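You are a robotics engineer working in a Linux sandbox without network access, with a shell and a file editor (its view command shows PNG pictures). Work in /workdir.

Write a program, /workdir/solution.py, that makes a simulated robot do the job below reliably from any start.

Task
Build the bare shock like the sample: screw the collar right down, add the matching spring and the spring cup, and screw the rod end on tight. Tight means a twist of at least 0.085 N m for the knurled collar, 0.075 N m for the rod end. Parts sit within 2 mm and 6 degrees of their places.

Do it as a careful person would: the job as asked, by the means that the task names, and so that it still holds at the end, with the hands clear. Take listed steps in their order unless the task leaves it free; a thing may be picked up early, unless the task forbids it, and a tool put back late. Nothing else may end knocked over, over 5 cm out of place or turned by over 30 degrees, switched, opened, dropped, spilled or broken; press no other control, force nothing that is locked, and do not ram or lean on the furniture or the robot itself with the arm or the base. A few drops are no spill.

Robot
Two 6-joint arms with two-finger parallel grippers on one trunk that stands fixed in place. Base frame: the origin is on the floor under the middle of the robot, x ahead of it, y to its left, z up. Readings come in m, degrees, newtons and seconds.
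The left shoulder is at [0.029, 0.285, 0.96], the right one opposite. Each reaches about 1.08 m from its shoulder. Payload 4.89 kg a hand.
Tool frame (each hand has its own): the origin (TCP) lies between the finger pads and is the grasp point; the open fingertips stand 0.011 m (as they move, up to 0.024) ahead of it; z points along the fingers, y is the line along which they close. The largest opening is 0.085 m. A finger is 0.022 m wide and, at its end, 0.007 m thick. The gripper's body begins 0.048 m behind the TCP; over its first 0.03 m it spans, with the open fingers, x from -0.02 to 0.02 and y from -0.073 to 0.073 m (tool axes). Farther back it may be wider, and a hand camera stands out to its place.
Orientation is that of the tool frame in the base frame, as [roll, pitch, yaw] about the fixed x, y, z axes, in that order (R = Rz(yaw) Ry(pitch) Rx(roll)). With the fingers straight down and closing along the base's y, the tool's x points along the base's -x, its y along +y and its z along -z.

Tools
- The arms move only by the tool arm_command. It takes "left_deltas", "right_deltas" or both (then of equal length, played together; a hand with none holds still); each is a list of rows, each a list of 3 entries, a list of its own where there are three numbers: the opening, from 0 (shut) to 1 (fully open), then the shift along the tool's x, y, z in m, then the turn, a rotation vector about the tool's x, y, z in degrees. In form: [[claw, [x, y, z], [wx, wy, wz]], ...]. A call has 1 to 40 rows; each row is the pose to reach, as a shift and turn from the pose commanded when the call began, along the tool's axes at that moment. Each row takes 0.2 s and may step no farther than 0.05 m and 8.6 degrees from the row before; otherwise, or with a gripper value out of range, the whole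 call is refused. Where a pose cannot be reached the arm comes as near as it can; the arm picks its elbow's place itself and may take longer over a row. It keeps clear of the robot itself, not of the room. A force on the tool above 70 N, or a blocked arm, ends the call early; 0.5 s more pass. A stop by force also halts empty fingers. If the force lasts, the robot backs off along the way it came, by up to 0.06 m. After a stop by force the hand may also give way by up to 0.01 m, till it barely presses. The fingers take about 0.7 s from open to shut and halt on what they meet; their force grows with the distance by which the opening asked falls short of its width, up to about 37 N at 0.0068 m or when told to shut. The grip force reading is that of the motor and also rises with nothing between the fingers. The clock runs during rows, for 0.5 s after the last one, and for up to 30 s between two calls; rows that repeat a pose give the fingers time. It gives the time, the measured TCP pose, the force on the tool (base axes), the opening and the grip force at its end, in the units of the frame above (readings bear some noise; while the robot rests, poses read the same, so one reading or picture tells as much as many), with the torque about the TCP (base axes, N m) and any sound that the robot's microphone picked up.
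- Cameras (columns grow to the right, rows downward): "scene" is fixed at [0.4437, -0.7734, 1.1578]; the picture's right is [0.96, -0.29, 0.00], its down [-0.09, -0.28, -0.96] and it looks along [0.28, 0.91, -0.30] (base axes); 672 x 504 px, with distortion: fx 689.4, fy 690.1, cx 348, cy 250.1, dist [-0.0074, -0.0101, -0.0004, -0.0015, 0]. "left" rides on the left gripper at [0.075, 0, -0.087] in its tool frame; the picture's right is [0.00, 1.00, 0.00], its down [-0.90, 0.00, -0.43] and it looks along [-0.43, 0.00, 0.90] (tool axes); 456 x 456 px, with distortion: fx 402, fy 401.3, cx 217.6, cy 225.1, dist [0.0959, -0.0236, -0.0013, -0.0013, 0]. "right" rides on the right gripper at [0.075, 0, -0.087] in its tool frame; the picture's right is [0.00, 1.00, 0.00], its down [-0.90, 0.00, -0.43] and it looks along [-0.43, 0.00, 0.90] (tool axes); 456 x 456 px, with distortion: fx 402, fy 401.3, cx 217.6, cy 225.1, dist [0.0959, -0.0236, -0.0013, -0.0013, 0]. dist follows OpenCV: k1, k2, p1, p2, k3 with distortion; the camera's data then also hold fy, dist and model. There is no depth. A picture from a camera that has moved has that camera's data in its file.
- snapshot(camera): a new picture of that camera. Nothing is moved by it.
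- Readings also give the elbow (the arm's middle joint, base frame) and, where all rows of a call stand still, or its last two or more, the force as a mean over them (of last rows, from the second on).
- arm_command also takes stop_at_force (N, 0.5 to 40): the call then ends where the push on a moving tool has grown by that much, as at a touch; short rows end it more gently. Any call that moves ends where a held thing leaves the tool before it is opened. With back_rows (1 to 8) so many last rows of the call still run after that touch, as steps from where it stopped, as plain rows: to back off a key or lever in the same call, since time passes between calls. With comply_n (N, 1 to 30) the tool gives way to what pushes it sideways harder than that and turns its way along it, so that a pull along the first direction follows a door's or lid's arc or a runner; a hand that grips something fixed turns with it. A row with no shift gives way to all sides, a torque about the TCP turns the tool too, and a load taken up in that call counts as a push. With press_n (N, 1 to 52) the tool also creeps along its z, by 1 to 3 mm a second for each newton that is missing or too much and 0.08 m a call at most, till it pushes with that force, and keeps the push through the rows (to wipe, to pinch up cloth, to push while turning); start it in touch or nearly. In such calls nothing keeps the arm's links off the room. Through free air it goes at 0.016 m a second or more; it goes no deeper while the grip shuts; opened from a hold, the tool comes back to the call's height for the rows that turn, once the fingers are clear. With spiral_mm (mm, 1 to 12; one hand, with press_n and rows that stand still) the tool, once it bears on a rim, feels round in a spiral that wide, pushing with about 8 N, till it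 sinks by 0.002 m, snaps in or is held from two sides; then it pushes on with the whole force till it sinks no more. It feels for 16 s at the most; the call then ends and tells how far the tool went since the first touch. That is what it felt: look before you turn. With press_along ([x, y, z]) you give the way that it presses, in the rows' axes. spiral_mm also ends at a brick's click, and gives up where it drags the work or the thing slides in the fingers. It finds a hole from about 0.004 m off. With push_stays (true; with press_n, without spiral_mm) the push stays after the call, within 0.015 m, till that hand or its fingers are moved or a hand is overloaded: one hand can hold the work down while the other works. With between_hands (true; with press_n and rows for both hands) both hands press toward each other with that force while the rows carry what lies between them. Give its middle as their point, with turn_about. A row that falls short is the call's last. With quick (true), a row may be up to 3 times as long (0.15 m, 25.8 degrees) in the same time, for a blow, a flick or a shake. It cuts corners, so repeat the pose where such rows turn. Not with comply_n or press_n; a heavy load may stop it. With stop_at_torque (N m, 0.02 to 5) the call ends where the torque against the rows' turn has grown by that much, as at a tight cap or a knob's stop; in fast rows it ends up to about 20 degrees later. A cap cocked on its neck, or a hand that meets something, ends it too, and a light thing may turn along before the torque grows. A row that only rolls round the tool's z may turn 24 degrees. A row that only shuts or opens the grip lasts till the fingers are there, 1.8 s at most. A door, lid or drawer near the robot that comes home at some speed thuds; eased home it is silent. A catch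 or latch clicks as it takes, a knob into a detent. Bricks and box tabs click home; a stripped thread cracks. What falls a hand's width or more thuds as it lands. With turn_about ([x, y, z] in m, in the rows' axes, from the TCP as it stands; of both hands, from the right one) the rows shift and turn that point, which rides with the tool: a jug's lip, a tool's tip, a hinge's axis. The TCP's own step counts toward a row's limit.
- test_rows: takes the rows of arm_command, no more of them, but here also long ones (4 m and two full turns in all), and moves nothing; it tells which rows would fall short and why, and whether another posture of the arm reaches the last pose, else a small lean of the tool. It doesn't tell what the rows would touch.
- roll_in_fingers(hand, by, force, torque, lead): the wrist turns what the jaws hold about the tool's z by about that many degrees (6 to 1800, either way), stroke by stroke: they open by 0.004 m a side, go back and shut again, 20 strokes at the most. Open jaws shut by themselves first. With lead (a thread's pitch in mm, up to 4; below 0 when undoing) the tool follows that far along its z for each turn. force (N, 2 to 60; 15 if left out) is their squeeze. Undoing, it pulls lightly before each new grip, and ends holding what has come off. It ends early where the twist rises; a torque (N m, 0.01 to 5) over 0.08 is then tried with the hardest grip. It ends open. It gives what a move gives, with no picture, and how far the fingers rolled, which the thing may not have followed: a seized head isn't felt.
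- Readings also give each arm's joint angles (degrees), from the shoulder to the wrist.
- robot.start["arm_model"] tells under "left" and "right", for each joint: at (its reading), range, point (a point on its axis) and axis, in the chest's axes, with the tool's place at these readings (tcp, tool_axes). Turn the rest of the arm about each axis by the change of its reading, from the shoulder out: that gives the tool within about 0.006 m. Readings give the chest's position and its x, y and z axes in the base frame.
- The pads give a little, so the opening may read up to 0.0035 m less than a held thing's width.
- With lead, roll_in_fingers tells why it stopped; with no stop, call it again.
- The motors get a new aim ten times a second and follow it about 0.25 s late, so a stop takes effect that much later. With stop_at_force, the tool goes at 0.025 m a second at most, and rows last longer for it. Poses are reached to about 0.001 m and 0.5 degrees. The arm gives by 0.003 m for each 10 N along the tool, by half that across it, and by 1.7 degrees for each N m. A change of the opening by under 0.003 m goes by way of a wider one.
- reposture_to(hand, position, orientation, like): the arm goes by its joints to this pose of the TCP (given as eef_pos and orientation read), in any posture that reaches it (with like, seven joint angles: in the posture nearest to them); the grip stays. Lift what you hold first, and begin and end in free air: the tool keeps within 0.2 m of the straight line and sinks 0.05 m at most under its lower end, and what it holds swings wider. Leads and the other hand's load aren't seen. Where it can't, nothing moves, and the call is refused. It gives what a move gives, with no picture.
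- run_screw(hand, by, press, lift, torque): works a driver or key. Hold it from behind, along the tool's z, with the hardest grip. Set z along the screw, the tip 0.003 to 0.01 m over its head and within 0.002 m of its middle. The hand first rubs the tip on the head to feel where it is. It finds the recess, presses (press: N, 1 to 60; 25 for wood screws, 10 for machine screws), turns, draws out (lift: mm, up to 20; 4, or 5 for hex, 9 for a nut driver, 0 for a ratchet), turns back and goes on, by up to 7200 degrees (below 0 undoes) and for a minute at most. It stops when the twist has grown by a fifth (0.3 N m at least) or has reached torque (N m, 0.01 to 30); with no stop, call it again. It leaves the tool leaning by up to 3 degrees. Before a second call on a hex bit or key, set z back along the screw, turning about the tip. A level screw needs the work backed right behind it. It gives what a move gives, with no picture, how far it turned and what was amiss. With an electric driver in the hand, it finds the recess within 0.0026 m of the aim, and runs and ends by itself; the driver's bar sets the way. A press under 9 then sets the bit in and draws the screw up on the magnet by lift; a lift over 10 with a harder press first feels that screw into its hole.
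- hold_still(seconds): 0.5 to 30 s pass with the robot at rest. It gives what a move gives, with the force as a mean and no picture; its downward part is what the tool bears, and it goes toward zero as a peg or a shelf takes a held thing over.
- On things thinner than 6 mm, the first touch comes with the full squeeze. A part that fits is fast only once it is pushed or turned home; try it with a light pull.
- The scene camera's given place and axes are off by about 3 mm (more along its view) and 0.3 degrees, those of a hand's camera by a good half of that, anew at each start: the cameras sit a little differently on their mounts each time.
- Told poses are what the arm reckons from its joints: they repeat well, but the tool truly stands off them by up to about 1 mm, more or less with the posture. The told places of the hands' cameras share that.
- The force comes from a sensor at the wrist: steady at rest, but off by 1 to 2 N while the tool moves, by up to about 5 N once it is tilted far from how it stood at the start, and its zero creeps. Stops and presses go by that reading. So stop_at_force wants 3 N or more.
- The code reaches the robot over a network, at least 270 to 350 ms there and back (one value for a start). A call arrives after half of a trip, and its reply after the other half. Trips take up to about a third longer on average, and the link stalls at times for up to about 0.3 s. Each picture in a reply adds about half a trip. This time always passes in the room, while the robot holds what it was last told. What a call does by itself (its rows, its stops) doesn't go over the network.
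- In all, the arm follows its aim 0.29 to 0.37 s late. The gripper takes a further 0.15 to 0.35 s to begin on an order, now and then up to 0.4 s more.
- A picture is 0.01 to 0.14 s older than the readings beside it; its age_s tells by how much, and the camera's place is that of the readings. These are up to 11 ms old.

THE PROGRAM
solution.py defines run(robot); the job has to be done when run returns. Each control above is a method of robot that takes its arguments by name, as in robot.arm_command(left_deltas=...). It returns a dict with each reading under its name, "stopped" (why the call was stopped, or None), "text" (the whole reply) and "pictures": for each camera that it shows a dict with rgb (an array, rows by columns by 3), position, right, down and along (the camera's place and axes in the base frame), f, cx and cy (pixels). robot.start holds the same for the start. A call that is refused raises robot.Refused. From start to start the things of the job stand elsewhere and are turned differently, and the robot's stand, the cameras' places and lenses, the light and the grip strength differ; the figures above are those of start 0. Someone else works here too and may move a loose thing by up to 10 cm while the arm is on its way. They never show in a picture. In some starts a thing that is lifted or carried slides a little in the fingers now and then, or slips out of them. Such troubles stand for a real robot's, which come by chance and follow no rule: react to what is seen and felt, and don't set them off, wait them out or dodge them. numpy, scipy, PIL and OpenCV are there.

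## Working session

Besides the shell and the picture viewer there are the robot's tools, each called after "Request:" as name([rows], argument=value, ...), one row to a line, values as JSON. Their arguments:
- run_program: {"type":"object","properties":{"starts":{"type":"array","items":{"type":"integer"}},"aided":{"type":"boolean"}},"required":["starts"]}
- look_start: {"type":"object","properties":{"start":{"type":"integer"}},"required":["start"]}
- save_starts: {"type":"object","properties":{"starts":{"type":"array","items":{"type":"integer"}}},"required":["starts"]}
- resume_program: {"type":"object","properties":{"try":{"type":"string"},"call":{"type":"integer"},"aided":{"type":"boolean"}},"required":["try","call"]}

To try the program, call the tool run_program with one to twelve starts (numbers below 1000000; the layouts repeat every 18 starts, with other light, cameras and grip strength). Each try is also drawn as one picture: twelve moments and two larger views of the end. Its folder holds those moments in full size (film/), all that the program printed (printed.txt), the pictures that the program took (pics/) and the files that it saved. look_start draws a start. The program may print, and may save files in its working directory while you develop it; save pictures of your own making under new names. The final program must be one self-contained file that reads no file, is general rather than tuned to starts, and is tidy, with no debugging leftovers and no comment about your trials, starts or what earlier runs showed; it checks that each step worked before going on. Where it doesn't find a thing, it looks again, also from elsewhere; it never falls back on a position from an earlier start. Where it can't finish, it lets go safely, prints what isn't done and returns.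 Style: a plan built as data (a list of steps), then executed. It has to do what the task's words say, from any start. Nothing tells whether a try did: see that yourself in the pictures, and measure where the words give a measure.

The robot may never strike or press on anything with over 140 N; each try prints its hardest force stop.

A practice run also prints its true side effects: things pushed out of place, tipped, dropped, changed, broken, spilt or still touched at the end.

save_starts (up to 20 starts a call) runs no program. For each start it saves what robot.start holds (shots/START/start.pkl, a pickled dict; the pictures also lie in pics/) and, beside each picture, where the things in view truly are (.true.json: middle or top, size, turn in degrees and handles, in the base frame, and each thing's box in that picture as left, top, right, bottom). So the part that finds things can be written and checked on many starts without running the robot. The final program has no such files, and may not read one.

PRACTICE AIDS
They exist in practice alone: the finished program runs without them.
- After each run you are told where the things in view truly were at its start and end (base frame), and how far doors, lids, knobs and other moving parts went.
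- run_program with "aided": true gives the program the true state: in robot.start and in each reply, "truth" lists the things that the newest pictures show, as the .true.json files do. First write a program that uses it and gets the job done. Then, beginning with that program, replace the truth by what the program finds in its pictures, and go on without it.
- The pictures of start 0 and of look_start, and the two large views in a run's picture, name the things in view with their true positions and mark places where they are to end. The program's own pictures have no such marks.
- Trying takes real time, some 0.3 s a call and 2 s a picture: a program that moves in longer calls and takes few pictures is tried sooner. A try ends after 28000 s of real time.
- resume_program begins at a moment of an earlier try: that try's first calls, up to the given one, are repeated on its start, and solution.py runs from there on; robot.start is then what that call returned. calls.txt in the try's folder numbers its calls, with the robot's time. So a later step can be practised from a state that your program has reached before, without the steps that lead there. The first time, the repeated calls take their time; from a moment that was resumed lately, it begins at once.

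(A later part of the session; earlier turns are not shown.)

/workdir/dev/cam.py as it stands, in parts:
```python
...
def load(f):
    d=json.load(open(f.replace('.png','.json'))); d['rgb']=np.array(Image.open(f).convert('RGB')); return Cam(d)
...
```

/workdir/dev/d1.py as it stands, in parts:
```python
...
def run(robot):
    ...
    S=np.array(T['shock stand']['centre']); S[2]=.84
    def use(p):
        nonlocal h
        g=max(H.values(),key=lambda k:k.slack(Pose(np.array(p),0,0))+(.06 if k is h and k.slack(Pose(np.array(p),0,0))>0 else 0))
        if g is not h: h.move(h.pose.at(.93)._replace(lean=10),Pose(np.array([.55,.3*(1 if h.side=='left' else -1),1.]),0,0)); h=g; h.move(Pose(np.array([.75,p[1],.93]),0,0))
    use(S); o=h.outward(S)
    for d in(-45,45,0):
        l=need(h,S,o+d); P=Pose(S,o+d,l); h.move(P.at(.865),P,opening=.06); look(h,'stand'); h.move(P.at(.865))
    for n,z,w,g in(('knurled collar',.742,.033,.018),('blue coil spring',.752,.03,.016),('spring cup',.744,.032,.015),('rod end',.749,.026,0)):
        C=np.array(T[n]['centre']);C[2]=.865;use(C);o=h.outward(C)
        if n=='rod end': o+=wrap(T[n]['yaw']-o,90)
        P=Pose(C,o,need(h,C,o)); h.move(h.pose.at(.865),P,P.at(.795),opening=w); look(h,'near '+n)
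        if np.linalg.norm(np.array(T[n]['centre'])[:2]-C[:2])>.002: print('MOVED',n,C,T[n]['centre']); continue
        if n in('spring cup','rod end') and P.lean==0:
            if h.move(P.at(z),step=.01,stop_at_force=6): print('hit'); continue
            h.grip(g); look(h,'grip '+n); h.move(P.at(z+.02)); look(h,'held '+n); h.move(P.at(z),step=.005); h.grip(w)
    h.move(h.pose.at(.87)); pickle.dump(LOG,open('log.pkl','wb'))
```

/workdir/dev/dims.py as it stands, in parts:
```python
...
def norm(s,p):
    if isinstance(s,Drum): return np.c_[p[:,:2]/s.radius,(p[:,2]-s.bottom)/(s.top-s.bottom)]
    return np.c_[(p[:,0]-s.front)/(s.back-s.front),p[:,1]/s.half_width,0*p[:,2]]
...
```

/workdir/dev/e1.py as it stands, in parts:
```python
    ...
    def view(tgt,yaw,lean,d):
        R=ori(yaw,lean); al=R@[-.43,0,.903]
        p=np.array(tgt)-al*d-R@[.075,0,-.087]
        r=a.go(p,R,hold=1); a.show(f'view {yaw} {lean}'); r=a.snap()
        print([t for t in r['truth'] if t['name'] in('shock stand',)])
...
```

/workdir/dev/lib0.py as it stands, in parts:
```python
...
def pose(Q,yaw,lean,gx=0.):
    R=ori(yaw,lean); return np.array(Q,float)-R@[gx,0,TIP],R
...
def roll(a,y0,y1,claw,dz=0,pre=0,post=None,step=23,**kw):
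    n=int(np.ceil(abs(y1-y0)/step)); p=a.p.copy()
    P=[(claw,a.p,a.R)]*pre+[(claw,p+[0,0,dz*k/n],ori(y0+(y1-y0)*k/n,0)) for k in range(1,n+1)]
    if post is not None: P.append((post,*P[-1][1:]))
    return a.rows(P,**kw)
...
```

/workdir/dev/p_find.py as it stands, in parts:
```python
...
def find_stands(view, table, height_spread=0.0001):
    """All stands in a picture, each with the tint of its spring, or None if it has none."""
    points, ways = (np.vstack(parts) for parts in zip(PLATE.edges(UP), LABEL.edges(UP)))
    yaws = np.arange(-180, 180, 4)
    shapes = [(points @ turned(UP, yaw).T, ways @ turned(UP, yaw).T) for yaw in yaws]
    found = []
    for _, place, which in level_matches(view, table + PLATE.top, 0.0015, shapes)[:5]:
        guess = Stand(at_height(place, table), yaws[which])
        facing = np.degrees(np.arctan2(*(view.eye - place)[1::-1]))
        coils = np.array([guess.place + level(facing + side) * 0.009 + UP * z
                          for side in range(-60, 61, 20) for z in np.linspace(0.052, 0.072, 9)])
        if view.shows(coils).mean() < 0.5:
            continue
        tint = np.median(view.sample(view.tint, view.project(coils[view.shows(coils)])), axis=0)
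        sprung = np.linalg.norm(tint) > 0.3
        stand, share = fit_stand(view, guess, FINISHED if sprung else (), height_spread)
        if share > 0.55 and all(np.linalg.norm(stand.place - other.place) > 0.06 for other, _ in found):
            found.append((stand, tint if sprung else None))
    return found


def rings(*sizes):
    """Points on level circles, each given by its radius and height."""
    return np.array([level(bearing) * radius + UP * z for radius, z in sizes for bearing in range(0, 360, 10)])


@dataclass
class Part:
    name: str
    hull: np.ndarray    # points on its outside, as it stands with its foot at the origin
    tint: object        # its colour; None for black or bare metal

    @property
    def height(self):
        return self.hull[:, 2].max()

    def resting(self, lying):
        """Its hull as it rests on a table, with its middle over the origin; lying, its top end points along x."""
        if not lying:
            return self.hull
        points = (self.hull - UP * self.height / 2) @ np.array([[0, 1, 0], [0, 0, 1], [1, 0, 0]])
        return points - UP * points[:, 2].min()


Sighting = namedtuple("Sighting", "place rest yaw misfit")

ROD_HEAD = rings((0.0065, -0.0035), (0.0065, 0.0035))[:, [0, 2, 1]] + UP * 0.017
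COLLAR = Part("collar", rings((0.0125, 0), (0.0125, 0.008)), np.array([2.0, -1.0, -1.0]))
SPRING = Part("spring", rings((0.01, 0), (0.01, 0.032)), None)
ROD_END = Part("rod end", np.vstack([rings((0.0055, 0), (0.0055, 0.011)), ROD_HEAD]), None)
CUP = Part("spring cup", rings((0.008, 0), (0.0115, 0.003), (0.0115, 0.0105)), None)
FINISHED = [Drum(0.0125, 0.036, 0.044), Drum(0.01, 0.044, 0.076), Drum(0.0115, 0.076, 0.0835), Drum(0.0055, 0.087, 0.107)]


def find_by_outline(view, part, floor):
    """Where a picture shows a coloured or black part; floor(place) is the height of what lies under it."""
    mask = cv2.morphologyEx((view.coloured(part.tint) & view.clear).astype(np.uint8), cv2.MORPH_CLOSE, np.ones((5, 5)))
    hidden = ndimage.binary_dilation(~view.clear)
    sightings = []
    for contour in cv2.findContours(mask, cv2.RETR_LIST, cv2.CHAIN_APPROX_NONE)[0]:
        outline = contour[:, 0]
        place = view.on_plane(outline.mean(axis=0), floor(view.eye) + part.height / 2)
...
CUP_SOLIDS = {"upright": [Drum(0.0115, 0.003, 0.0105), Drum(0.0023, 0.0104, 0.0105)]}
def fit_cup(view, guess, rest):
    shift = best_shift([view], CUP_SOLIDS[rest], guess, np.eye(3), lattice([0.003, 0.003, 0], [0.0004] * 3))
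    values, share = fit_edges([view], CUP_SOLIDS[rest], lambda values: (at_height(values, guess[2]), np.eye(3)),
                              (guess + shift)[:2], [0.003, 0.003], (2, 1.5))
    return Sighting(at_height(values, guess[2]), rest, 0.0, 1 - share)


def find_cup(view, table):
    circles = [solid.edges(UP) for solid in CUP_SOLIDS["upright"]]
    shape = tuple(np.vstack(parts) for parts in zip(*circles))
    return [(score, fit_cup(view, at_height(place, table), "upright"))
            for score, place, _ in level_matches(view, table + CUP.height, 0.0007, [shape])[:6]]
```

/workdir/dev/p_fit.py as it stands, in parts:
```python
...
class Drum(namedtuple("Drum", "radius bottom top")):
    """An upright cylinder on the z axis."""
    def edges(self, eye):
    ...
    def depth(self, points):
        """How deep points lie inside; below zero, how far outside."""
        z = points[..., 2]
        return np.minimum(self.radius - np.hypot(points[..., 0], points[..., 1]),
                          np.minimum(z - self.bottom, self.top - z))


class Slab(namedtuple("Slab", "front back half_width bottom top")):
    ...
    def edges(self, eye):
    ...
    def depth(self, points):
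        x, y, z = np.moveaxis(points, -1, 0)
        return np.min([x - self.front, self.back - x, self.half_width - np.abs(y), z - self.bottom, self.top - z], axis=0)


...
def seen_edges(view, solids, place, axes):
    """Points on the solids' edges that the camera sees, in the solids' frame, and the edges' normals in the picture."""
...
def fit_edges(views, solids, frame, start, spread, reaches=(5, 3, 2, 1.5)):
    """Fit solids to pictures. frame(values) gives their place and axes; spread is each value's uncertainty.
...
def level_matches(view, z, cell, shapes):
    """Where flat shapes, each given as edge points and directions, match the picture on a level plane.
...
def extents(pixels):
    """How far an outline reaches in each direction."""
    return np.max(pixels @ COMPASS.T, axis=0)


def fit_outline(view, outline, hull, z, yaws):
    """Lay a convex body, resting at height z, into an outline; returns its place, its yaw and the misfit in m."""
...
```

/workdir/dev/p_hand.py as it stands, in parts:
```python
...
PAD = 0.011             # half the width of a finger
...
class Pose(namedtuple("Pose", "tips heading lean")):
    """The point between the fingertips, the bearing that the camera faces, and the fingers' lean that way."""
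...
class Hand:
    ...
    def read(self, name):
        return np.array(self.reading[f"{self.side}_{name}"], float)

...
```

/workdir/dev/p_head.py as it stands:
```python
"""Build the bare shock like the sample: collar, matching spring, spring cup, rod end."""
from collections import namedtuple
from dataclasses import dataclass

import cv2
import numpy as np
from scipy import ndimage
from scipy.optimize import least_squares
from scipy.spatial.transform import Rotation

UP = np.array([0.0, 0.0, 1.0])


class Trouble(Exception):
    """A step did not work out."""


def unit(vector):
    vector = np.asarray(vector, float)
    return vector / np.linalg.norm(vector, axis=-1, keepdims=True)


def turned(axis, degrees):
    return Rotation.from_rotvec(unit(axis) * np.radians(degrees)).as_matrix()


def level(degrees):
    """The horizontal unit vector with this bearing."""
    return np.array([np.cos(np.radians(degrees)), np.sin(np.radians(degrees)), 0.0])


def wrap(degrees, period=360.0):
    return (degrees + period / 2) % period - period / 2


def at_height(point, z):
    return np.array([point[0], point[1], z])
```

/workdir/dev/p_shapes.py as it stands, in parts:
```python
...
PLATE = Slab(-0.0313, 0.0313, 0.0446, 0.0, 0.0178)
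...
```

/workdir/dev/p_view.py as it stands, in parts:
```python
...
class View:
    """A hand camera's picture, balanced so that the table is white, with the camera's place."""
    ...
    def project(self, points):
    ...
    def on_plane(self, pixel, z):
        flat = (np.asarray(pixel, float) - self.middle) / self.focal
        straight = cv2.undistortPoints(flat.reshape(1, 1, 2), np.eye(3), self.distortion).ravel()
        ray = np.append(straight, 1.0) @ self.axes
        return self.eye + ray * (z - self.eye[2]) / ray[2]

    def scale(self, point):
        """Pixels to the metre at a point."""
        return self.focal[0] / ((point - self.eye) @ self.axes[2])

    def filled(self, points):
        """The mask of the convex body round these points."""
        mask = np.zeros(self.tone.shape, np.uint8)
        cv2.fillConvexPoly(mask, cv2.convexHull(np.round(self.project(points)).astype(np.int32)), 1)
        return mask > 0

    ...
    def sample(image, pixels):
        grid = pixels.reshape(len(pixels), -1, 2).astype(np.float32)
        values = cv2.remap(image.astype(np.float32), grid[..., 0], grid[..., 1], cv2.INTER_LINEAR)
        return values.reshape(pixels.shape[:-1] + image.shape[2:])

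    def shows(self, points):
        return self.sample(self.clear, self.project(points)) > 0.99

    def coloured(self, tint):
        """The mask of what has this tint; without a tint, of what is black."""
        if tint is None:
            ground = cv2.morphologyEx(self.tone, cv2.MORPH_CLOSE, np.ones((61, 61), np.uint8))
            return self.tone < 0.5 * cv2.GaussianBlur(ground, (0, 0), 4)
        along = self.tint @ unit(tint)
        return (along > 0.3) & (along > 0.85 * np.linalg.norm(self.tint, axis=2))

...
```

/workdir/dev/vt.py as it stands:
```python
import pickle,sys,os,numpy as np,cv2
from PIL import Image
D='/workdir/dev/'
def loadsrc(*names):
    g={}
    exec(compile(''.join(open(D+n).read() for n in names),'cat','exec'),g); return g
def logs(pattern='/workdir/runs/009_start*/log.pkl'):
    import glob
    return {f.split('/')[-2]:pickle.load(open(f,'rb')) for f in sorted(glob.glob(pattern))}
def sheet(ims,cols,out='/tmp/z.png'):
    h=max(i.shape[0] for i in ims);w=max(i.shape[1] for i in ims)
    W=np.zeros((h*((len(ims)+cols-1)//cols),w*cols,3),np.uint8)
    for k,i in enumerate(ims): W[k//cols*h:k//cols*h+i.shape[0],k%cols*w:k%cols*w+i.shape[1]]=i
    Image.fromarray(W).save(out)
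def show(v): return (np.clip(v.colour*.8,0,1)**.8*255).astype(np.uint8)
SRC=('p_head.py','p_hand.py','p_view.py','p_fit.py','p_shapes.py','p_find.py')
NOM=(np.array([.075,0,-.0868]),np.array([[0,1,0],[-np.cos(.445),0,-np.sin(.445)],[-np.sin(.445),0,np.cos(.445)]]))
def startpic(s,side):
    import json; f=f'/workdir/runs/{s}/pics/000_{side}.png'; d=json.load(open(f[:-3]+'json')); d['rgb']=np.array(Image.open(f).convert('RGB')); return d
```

```bash
cd /workdir; cat > /tmp/t.py <<'E'
import sys,time; sys.path.insert(0,'/workdir/dev')
from vt import *
globals().update(loadsrc(*SRC)); L=logs(); np.set_printoptions(precision=1,suppress=True,linewidth=200); M=pickle.load(open('/workdir/dev/mounts.pkl','rb'))
ims=[]
def crop(v,pt,pts=None,r=.018,n=220):
    c=v.project(pt); k=n/2/(r*v.scale(pt)); A=np.array([[k,0,n/2-k*c[0]],[0,k,n/2-k*c[1]]])
    im=cv2.warpAffine(show(v),A,(n,n),flags=cv2.INTER_CUBIC)
    if pts is not None:
        for a in v.project(pts): cv2.circle(im,tuple(np.round(A@[*a,1]).astype(int)),1,(255,0,0),-1)
    return im
for s,P in L.items():
    p=[p for p in P if p['tag']=='near spring cup'][0]; v=View(p,M[s,p['side']],*p['hand'])
    f=fit_cup(v,at_height(p['truth']['spring cup']['centre'],.74),'upright')
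    ims.append(crop(v,f.place+UP*.007,f.place+seen_edges(v,CUP_SOLIDS['upright'],f.place,np.eye(3))[0]))
for s,P in L.items():
    p=[p for p in P if p['tag']=='over' and 'spring cup' in p['truth']][-1]; v=View(p,M[s,p['side']],*p['hand'])
    ims.append(crop(v,np.array(p['truth']['spring cup']['centre'])))
for s,i in (('23',6),('20',2),('29',1),('21',1),('24',6),('31',6),('23',1),('21',3)):
    s='009_start'+s;p=L[s][i];v=View(p,M[s,p['side']],*p['hand']); T=p['truth'].get('spring cup',{'centre':[0,0,0]})
    f=min([f for _,f in find_cup(v,.74) if np.linalg.norm(f.place[:2]-T['centre'][:2])>.008],key=lambda f:f.misfit); ims.append(crop(v,f.place+UP*.007))
for s,i in (('23',0),('20',1),('33',1),('31',3),('31',1),('24',7),('29',1),('24',0)):
    s='009_start'+s;p=L[s][i];v=View(p,M[s,p['side']],*p['hand']); T=p['truth'].get('rod end',{'centre':[0,0,0]})
    F=[f for f,_ in find_by_outline(v,ROD_END,lambda q:.74) if np.linalg.norm(f.place[:2]-T['centre'][:2])>.008 or i==0 and s[-2:]=='24']
    f=min(F,key=lambda f:f.misfit); ims.append(crop(v,f.place+UP*.007,r=.03))
for s,P in L.items():
    p=[p for p in P if p['tag']=='near rod end'][0]; v=View(p,M[s,p['side']],*p['hand'])
    f=min([f for f,_ in find_by_outline(v,ROD_END,lambda q:.74)],key=lambda f:f.misfit)
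    ims.append(crop(v,f.place+UP*.012,f.place+ROD_END.hull@turned(UP,f.yaw).T,r=.014))
sheet(ims,8)
E
python3 /tmp/t.py
```

```text
(no output)
```

View /tmp/z.png

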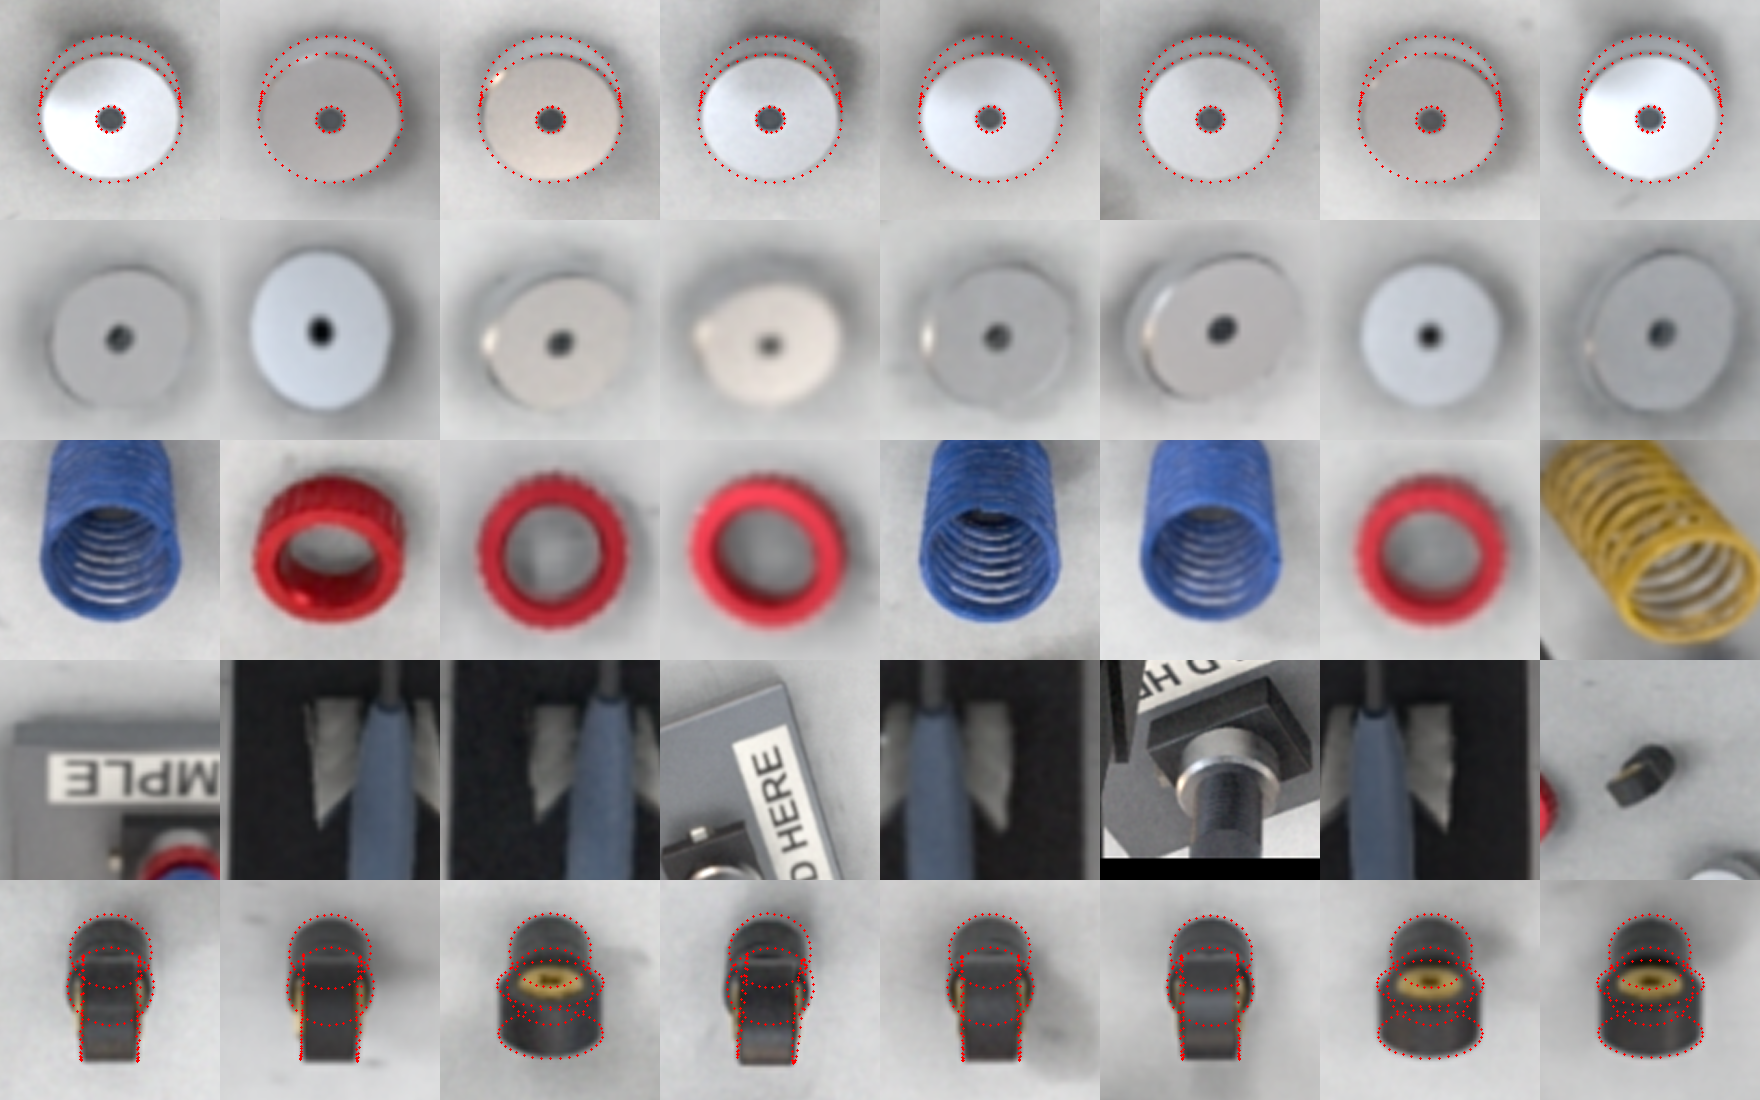

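```bash
cd /workdir; python3 - <<'E'
s=open('dev/p_find.py').read()
a=s.index('def rings(')
s=s[:a]+'''def rings(*sizes):
    """Points on level circles, each given by its radius and height."""
    return np.array([level(bearing) * radius + UP * z for radius, z in sizes for bearing in range(0, 360, 10)])


Sighting = namedtuple("Sighting", "place rest yaw misfit")
Thread = namedtuple("Thread", "pitch turns hold step nudge tight")


@dataclass(eq=False)
class Part:
    """A part of the shock. Its own frame has its foot at the origin and its axis along z."""
    name: str
    hull: np.ndarray        # points on its outside
    solids: list            # what gives it edges in a picture
    width: float            # between the fingers
    hold: float             # the fingertips' height over its foot as it is carried
    entry: float            # its foot's height over the table where it meets the shock,
    seat: float             # where a push leaves it,
    home: float             # and where it belongs
    squeeze: float = 0.007
    tint: object = None     # None for black and for bare metal
    thread: Thread = None

    @property
    def height(self):
        return self.hull[:, 2].max()

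    def resting(self, rest):
        """Its hull as it rests on a table with its middle over the origin; lying, its top end points along x."""
        axes = {"upright": np.eye(3), "lying": np.roll(np.eye(3), 1, axis=1), "upturned": np.diag([1, -1, -1])}[rest]
        points = (self.hull - UP * self.height / 2) @ axes
        return points - UP * points[:, 2].min()

    def hull_at(self, sighting):
        return sighting.place + self.resting(sighting.rest) @ turned(UP, sighting.yaw).T

    def solids_at(self, height):
        return [solid._replace(bottom=solid.bottom + height, top=solid.top + height) for solid in self.solids]


COLLAR = Part("collar", rings((0.0125, 0), (0.0125, 0.008)), [Drum(0.0125, 0, 0.008)],
              width=0.025, hold=0.002, entry=0.069, seat=0.041, home=0.036, tint=np.array([2.0, -1.0, -1.0]),
              thread=Thread(pitch=0.00125, turns=4.0, hold=0.038, step=18, nudge=3, tight=0.085))
SPRING = Part("spring", rings((0.01, 0), (0.01, 0.032)), [Drum(0.01, 0, 0.032)],
              width=0.02, hold=0.014, entry=0.069, seat=0.044, home=0.044, squeeze=0.004)
CUP = Part("spring cup", rings((0.008, 0), (0.0115, 0.003), (0.0115, 0.0105)),
           [Drum(0.0111, 0.003, 0.0105), Drum(0.0021, 0.0104, 0.0105)],
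           width=0.023, hold=0.004, entry=0.09, seat=0.073, home=0.073)
ROD_END = Part("rod end", np.vstack([rings((0.0055, 0), (0.0055, 0.011)),
                                     rings((0.0065, -0.0035), (0.0065, 0.0035))[:, [0, 2, 1]] + UP * 0.017]),
               [Drum(0.0055, 0, 0.011)], width=0.011, hold=0.006, entry=0.09, seat=0.087, home=0.083,
               thread=Thread(pitch=0.0007, turns=5.5, hold=0.091, step=45, nudge=6, tight=0.075))
PARTS = [COLLAR, SPRING, CUP, ROD_END]


def solids_of(parts):
    return [solid for part in parts for solid in part.solids_at(part.home)]


def find_by_outline(view, part, floor):
    """Where a picture shows a coloured or black part; floor(place) is the height of what lies under it."""
    mask = cv2.morphologyEx((view.coloured(part.tint) & view.clear).astype(np.uint8), cv2.MORPH_CLOSE, np.ones((3, 3)))
    hidden = ndimage.binary_dilation(~view.clear)
    size = np.linalg.norm(np.ptp(part.hull, axis=0))
    for contour in cv2.findContours(mask, cv2.RETR_LIST, cv2.CHAIN_APPROX_NONE)[0]:
        outline = contour[:, 0]
        if cv2.contourArea(contour, True) > -60 or hidden[outline[:, 1], outline[:, 0]].any():
            continue
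        place = view.on_plane(outline.mean(axis=0), floor(view.eye) + part.height / 2)
        if 0.3 * size < np.max(extents(outline) + extents(-outline)) / view.scale(place) < 1.2 * size:
            for rest in ("upright", "lying"):
                yaws = range(0, 360, 10) if part is ROD_END or rest == "lying" else [0]
                foot, yaw, misfit = fit_outline(view, outline, part.resting(rest), floor(place), yaws)
                if mask[view.filled(part.hull_at(Sighting(foot, rest, yaw, 0)))].mean() > (0.7 if part is ROD_END else 0.4):
                    yield Sighting(foot, rest, yaw, misfit / 0.0006)


def find_cup(view, table):
    """Where a picture shows a round, uncoloured face of the cup's size with a dark hole in it."""
    shape = tuple(np.vstack(parts) for parts in zip(*(solid.edges(UP) for solid in CUP.solids)))
    for _, top, _ in level_matches(view, table + CUP.height, 0.0007, [shape])[:8]:
        hole, face = (view.project(top + rings((radius, 0))) for radius in (0.0007, 0.005))
        if (view.sample(view.tone, hole).mean() > 0.8 * np.percentile(view.sample(view.tone, face), 15)
                or np.linalg.norm(view.sample(view.tint, face), axis=1).mean() > 0.15):
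            continue
        values, share = fit_edges([view], CUP.solids, lambda values: (at_height(values, table), np.eye(3)),
                                  top[:2], [0.003, 0.003], (3, 2, 1.5))
        if view.shows(at_height(values, table) + CUP.hull).mean() > 0.9:
            yield Sighting(at_height(values, table), "upright", 0.0, (1 - share) / 0.65)

'''
s=s.replace("FINISHED if sprung else ()","solids_of(PARTS) if sprung else ()").replace("share > 0.55 and","share > 0.66 and")
open('dev/p_find.py','w').write(s)
E
cat > dev/p_bench.py <<'E'

# ---------------------------------------------------------------- what is known of the bench

USUAL_TABLE = 0.74      # where the search for the table's height begins
CELL = 0.004


def block(xs, ys, zs, step):
    """Points that fill a box, given its limits along x, y and z."""
    lines = [np.linspace(low, high, int(np.ceil(abs(high - low) / step)) + 1) for low, high in (xs, ys, zs)]
    return np.stack(np.meshgrid(*lines), axis=-1).reshape(-1, 3)


def gripper_points(opening):
    """Points on the gripper and its camera, in the tool's axes from the fingertips."""
    half = opening / 2
    side = np.vstack([block((-PAD, PAD), (half, half + 0.0075), (0, -0.008), 0.008),
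                      block((-PAD, PAD), (half + 0.007, half + 0.014), (-0.01, -0.03), 0.011),
                      block((-0.018, 0.018), (half, half + 0.03), (-0.04, -0.04), 0.012),
                      block((-0.02, 0.02), (half + 0.02, 0.066), (-0.055, -0.075), 0.02)])
    return np.vstack([side, side * [1, -1, 1], rings((0.04, -0.1), (0.045, -0.15), (0.05, -0.2))[::3],
                      block((0.05, 0.1), (-0.025, 0.025), (-0.1, -0.125), 0.025)])


class Bench:
    """The table's height, both stands, the loose parts, and a map of where the table is bare."""

    def __init__(self):
        self.table = USUAL_TABLE
        self.stand = self.sample = self.stand_at_first = None
        self.loose, self.fitted = {}, []
        self.cells = np.stack(np.meshgrid(np.arange(0.4, 1.2, CELL), np.arange(-0.5, 0.5, CELL), [0.0]), axis=-1)[:, :, 0]
        self.seen = np.zeros(self.cells.shape[:2], bool)
        self.bare = self.seen.copy()

    def stands(self):
        return [stand for stand in (self.stand, self.sample) if stand is not None]

    def floor(self, place):
        """The height of what a thing at this place rests on."""
        over = any(PLATE.depth(at_height((place - stand.place) @ turned(UP, stand.yaw), 0.01)) > 0 for stand in self.stands())
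        return self.table + PLATE.top * over

    def on_stand(self, stand, points):
        return at_height(stand.place, self.table) + points @ turned(UP, stand.yaw).T

    def shock_hull(self, stand):
        done = stand is self.sample or ROD_END in self.fitted
        return self.on_stand(stand, rings((0.021, PLATE.top), (0.021, 0.027), (0.014, 0.084), (0.008, 0.09 + 0.018 * done)))

    def note_stands(self, view):
        for stand, tint in find_stands(view, self.table, 0.005 if self.stand is None else 0.0001):
            if tint is not None and self.sample is None:
                self.sample, SPRING.tint = stand, tint
            elif tint is None and self.stand is None or self.sample and np.linalg.norm(stand.place - self.sample.place) > 0.06:
                self.stand, self.table = stand, stand.place[2]
                self.stand_at_first = self.stand_at_first or stand

    def note_parts(self, view):
        """Take in where a picture shows loose parts and bare table; returns the parts that it shows."""
        for stand in self.stands():
            view.clear &= ~view.filled(self.shock_hull(stand))
        shown = []
        for part in PARTS:
            if part in self.fitted or part is SPRING and part.tint is None:
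                continue
            sightings = find_cup(view, self.table) if part is CUP else find_by_outline(view, part, self.floor)
            best = min(sightings, key=lambda sighting: sighting.misfit, default=None)
            known = self.loose.get(part)
            if known and view.shows(part.hull_at(known)).all():
                del self.loose[part]
            if best and best.misfit < 1 and (part not in self.loose or best.misfit < known.misfit + 0.25):
                self.loose[part] = best
                shown.append(part)
        for part, sighting in self.loose.items():
            view.clear &= ~ndimage.binary_dilation(view.filled(part.hull_at(sighting)), iterations=4)
        for stand in self.stands():
            view.clear &= ~view.filled(self.on_stand(stand, block((-0.034, 0.034), (-0.047, 0.047), (0, 0.02), 1)))
        cells = self.cells + UP * self.table
        plain = ndimage.binary_erosion((view.tone > 0.42) & (np.linalg.norm(view.tint, axis=2) < 0.17), border_value=1)
        seen = view.shows(cells) & (np.linalg.norm(cells - view.eye, axis=2) < 0.4)
        self.seen |= seen
        self.bare |= seen & (view.sample(plain, view.project(cells)) > 0.5)
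        return shown

    def obstacles(self, near, apart_from=None):
        """The top points of what stands near a place. Thin things of unknown kind count as low, bulky ones as tall."""
        covered = self.seen & ~self.bare
        for part, sighting in self.loose.items():
            covered &= np.linalg.norm((self.cells - sighting.place)[..., :2], axis=2) > 0.004 + part.width / 2
        bulky = ndimage.binary_opening(covered, np.ones((10, 10)))
        rim = covered & ~ndimage.binary_erosion(bulky)
        points = [(self.cells + UP * (self.table + np.where(bulky, 0.09, 0.033))[..., None])[rim]]
        points += [part.hull_at(sighting) for part, sighting in self.loose.items() if part is not apart_from]
        for stand in self.stands():
            points.append(self.on_stand(stand, block((-0.032, 0.032), (-0.045, 0.045), (PLATE.top,) * 2, CELL)))
            if stand is not apart_from:
                points.append(self.shock_hull(stand))
        points = np.vstack(points)
        return points[np.linalg.norm((points - near)[:, :2], axis=1) < 0.25]


def clearance(pose, opening, obstacles):
    """How near the hand comes to the obstacles on its way straight down to a pose."""
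    points = pose.tips + gripper_points(opening) @ pose.axes.T
    points = points[points[:, 2] < obstacles[:, 2].max(initial=0) + 0.02]
    gaps = (points[:, None] - obstacles).astype(np.float32)
    gaps[..., 2] = np.maximum(gaps[..., 2], 0)
    return float(np.sqrt(np.sum(gaps ** 2, axis=2).min(initial=0.02 ** 2)))

E
sed -i "s/'p_find.py')/'p_find.py','p_bench.py')/" dev/vt.py
cat > /tmp/t.py <<'E'
import sys,time; sys.path.insert(0,'/workdir/dev')
from vt import *
globals().update(loadsrc(*SRC)); L=logs(); np.set_printoptions(precision=1,suppress=True,linewidth=200); M=pickle.load(open('/workdir/dev/mounts.pkl','rb'))
NAME={COLLAR:'knurled collar',SPRING:'blue coil spring',ROD_END:'rod end',CUP:'spring cup'}; ims=[]
for s,P in L.items():
    B=Bench(); SPRING.tint=None; T={}; o=[]; t=time.process_time()
    for i,p in enumerate(P):
        if p['tag'][:4] in('grip','held'): continue
        v=View(p,M[s,p['side']],*p['hand']); T.update(p['truth'])
        if p['tag']=='over': B.note_stands(v)
        sh=B.note_parts(v)
        o.append(p['tag'][:6]+':'+','.join('%s%s%.1f(%.1f)'%(q.name[:3],B.loose[q].rest[0].replace('u',' '),np.linalg.norm(B.loose[q].place[:2]-T[NAME[q]]['centre'][:2])*1e3,B.loose[q].misfit) for q in sh)+'/%d'%len(B.loose))
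        if i==6:
            im=np.where(B.bare,220,np.where(B.seen,0,128)).astype(np.uint8)[...,None].repeat(3,2); im=cv2.resize(im,None,fx=2,fy=2,interpolation=0)
            for q in B.obstacles(B.stand.place): im[int((q[1]+.5)/CELL*2),int((q[0]-.4)/CELL*2)]=(255,0,0) if q[2]>.8 else (0,160,0)
            ims.append(im[::-1][70:-70,80:])
    print(s[-2:],round(B.table,4),round(time.process_time()-t,1),' | '.join(o))
t=time.process_time(); O=B.obstacles(B.stand.place); print(len(O),len(gripper_points(.03)),[round(clearance(Pose(B.loose[CUP].place+UP*.004,h,0),.032,O)*1e3) for h in range(-90,91,15)],time.process_time()-t)
sheet(ims,4)
E
python3 /tmp/t.py
```

```text
20 0.74 4.8 over:col 0.2(0.4),spr 0.9(0.3),spr 0.4(0.1),rod 0.5(0.4)/4 | over:col 1.0(0.4),spr 1.7(0.6),spr 0.6(0.3),rod 0.9(0.2)/4 | stand:col 0.7(0.3),spr 0.7(0.4)/4 | stand:spr 0.6(0.3)/4 | stand:spr 0.7(0.1)/4 | near k:col 0.3(0.2),rod 0.9(0.6)/4 | near b:spr 0.6(0.3)/4 | near s:col 1.1(0.3),spr 0.9(0.3),rod 0.3(0.8)/4 | near r:spr 0.6(0.5),rod 0.4(0.3)/4
21 0.7402 4.0 over:spr 1.0(0.5)/1 | over:col 1.3(0.4),spr 1.5(0.1),rod 0.8(0.8)/4 | stand:/4 | stand:/4 | stand:/4 | near k:col 1.1(0.3)/4 | near b:spr 0.6(0.5)/4 | near s:spr 1.0(0.3)/4 | near r:spr 1.2(0.2),rod 0.4(0.3)/4
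23 0.7391 4.3 over:spr 0.7(0.1)/1 | over:col 1.2(0.4),spr 0.8(0.2),spr 1.3(0.4),rod 0.9(0.3)/4 | stand:spr 0.7(0.3),rod 1.2(0.5)/4 | stand:spr 0.8(0.4)/4 | stand:/4 | near k:col 0.5(0.2)/4 | near b:spr 0.6(0.3)/4 | near s:spr 0.7(0.3)/4 | near r:col 0.6(0.3),rod 0.4(0.1)/4
24 0.741 4.8 over:col 1.8(0.5),spr 1.0(0.4),spr 1.3(0.1),rod 0.3(0.6)/4 | over:col 1.5(0.5),spr 1.8(0.6),spr 1.6(0.5),rod 1.8(0.3)/4 | stand:/4 | stand:spr 1.1(0.2)/4 | stand:spr 0.8(0.5)/4 | near k:col 1.1(0.3)/4 | near b:spr 1.0(0.4)/4 | near s:col 1.4(0.2),spr 1.0(0.4)/3 | near r:spr 0.3(0.4),rod 0.1(0.6)/4
27 0.739 4.1 over:spr 0.2(0.3),spr 0.6(0.3)/2 | over:col 1.2(0.3),spr 0.8(0.3),rod 1.1(0.6)/4 | stand:col 0.4(0.3),rod 0.8(0.5)/4 | stand:/4 | stand:rodl5.0(0.5)/4 | near k:col 0.7(0.2),rod 1.0(0.5)/4 | near b:spr 0.7(0.5)/4 | near s:spr 0.1(0.2)/4 | near r:rod 1.0(0.3)/4
29 0.7392 4.5 over:spr 1.0(0.1)/1 | over:col 0.6(0.4),spr 0.6(0.3),spr 1.4(0.3),rod 1.2(0.3)/4 | stand:rod 0.6(0.3)/4 | stand:col 0.5(0.4),rod 0.9(0.3)/4 | stand:rod 0.7(0.4)/4 | near k:col 0.5(0.2),spr 0.6(0.5)/4 | near b:spr 0.7(0.5),rod 0.9(0.3)/4 | near s:spr 0.5(0.2)/4 | near r:col 0.6(0.3),spr 0.4(0.2),rod 1.0(0.2)/4
31 0.74 4.1 over:spr 0.9(0.5)/1 | over:col 1.0(0.4),spr 0.9(0.3),spr 0.5(0.5),rod 0.5(0.4)/4 | stand:/4 | stand:/4 | stand:/4 | near k:col 0.6(0.3),rod 1.0(0.3)/4 | near b:spr 0.6(0.4),spr 0.7(0.3)/4 | near s:spr 0.6(0.3)/4 | near r:spr 0.8(0.3),rod 0.6(0.2)/4
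33 0.7398 4.7 over:col 0.7(0.5),spr 0.6(0.3),spr 0.4(0.2),rod 0.1(0.3)/4 | over:col 0.7(0.4),spr 0.9(0.5),spr 0.6(0.3),rod 0.3(0.4)/4 | stand:/4 | stand:col 0.2(0.3)/4 | stand:/4 | near k:col 0.8(0.3),rod 0.5(0.3)/4 | near b:spr 0.9(0.4)/4 | near s:col 1.0(0.2),spr 0.9(0.5),spr 0.1(0.3)/4 | near r:col 0.7(0.2),spr 0.7(0.3),rod 0.1(0.2)/4
2682 190 [5, 5, 5, 5, 5, 5, 5, 5, 5, 5, 5, 5, 5] 0.16197941800000137
```

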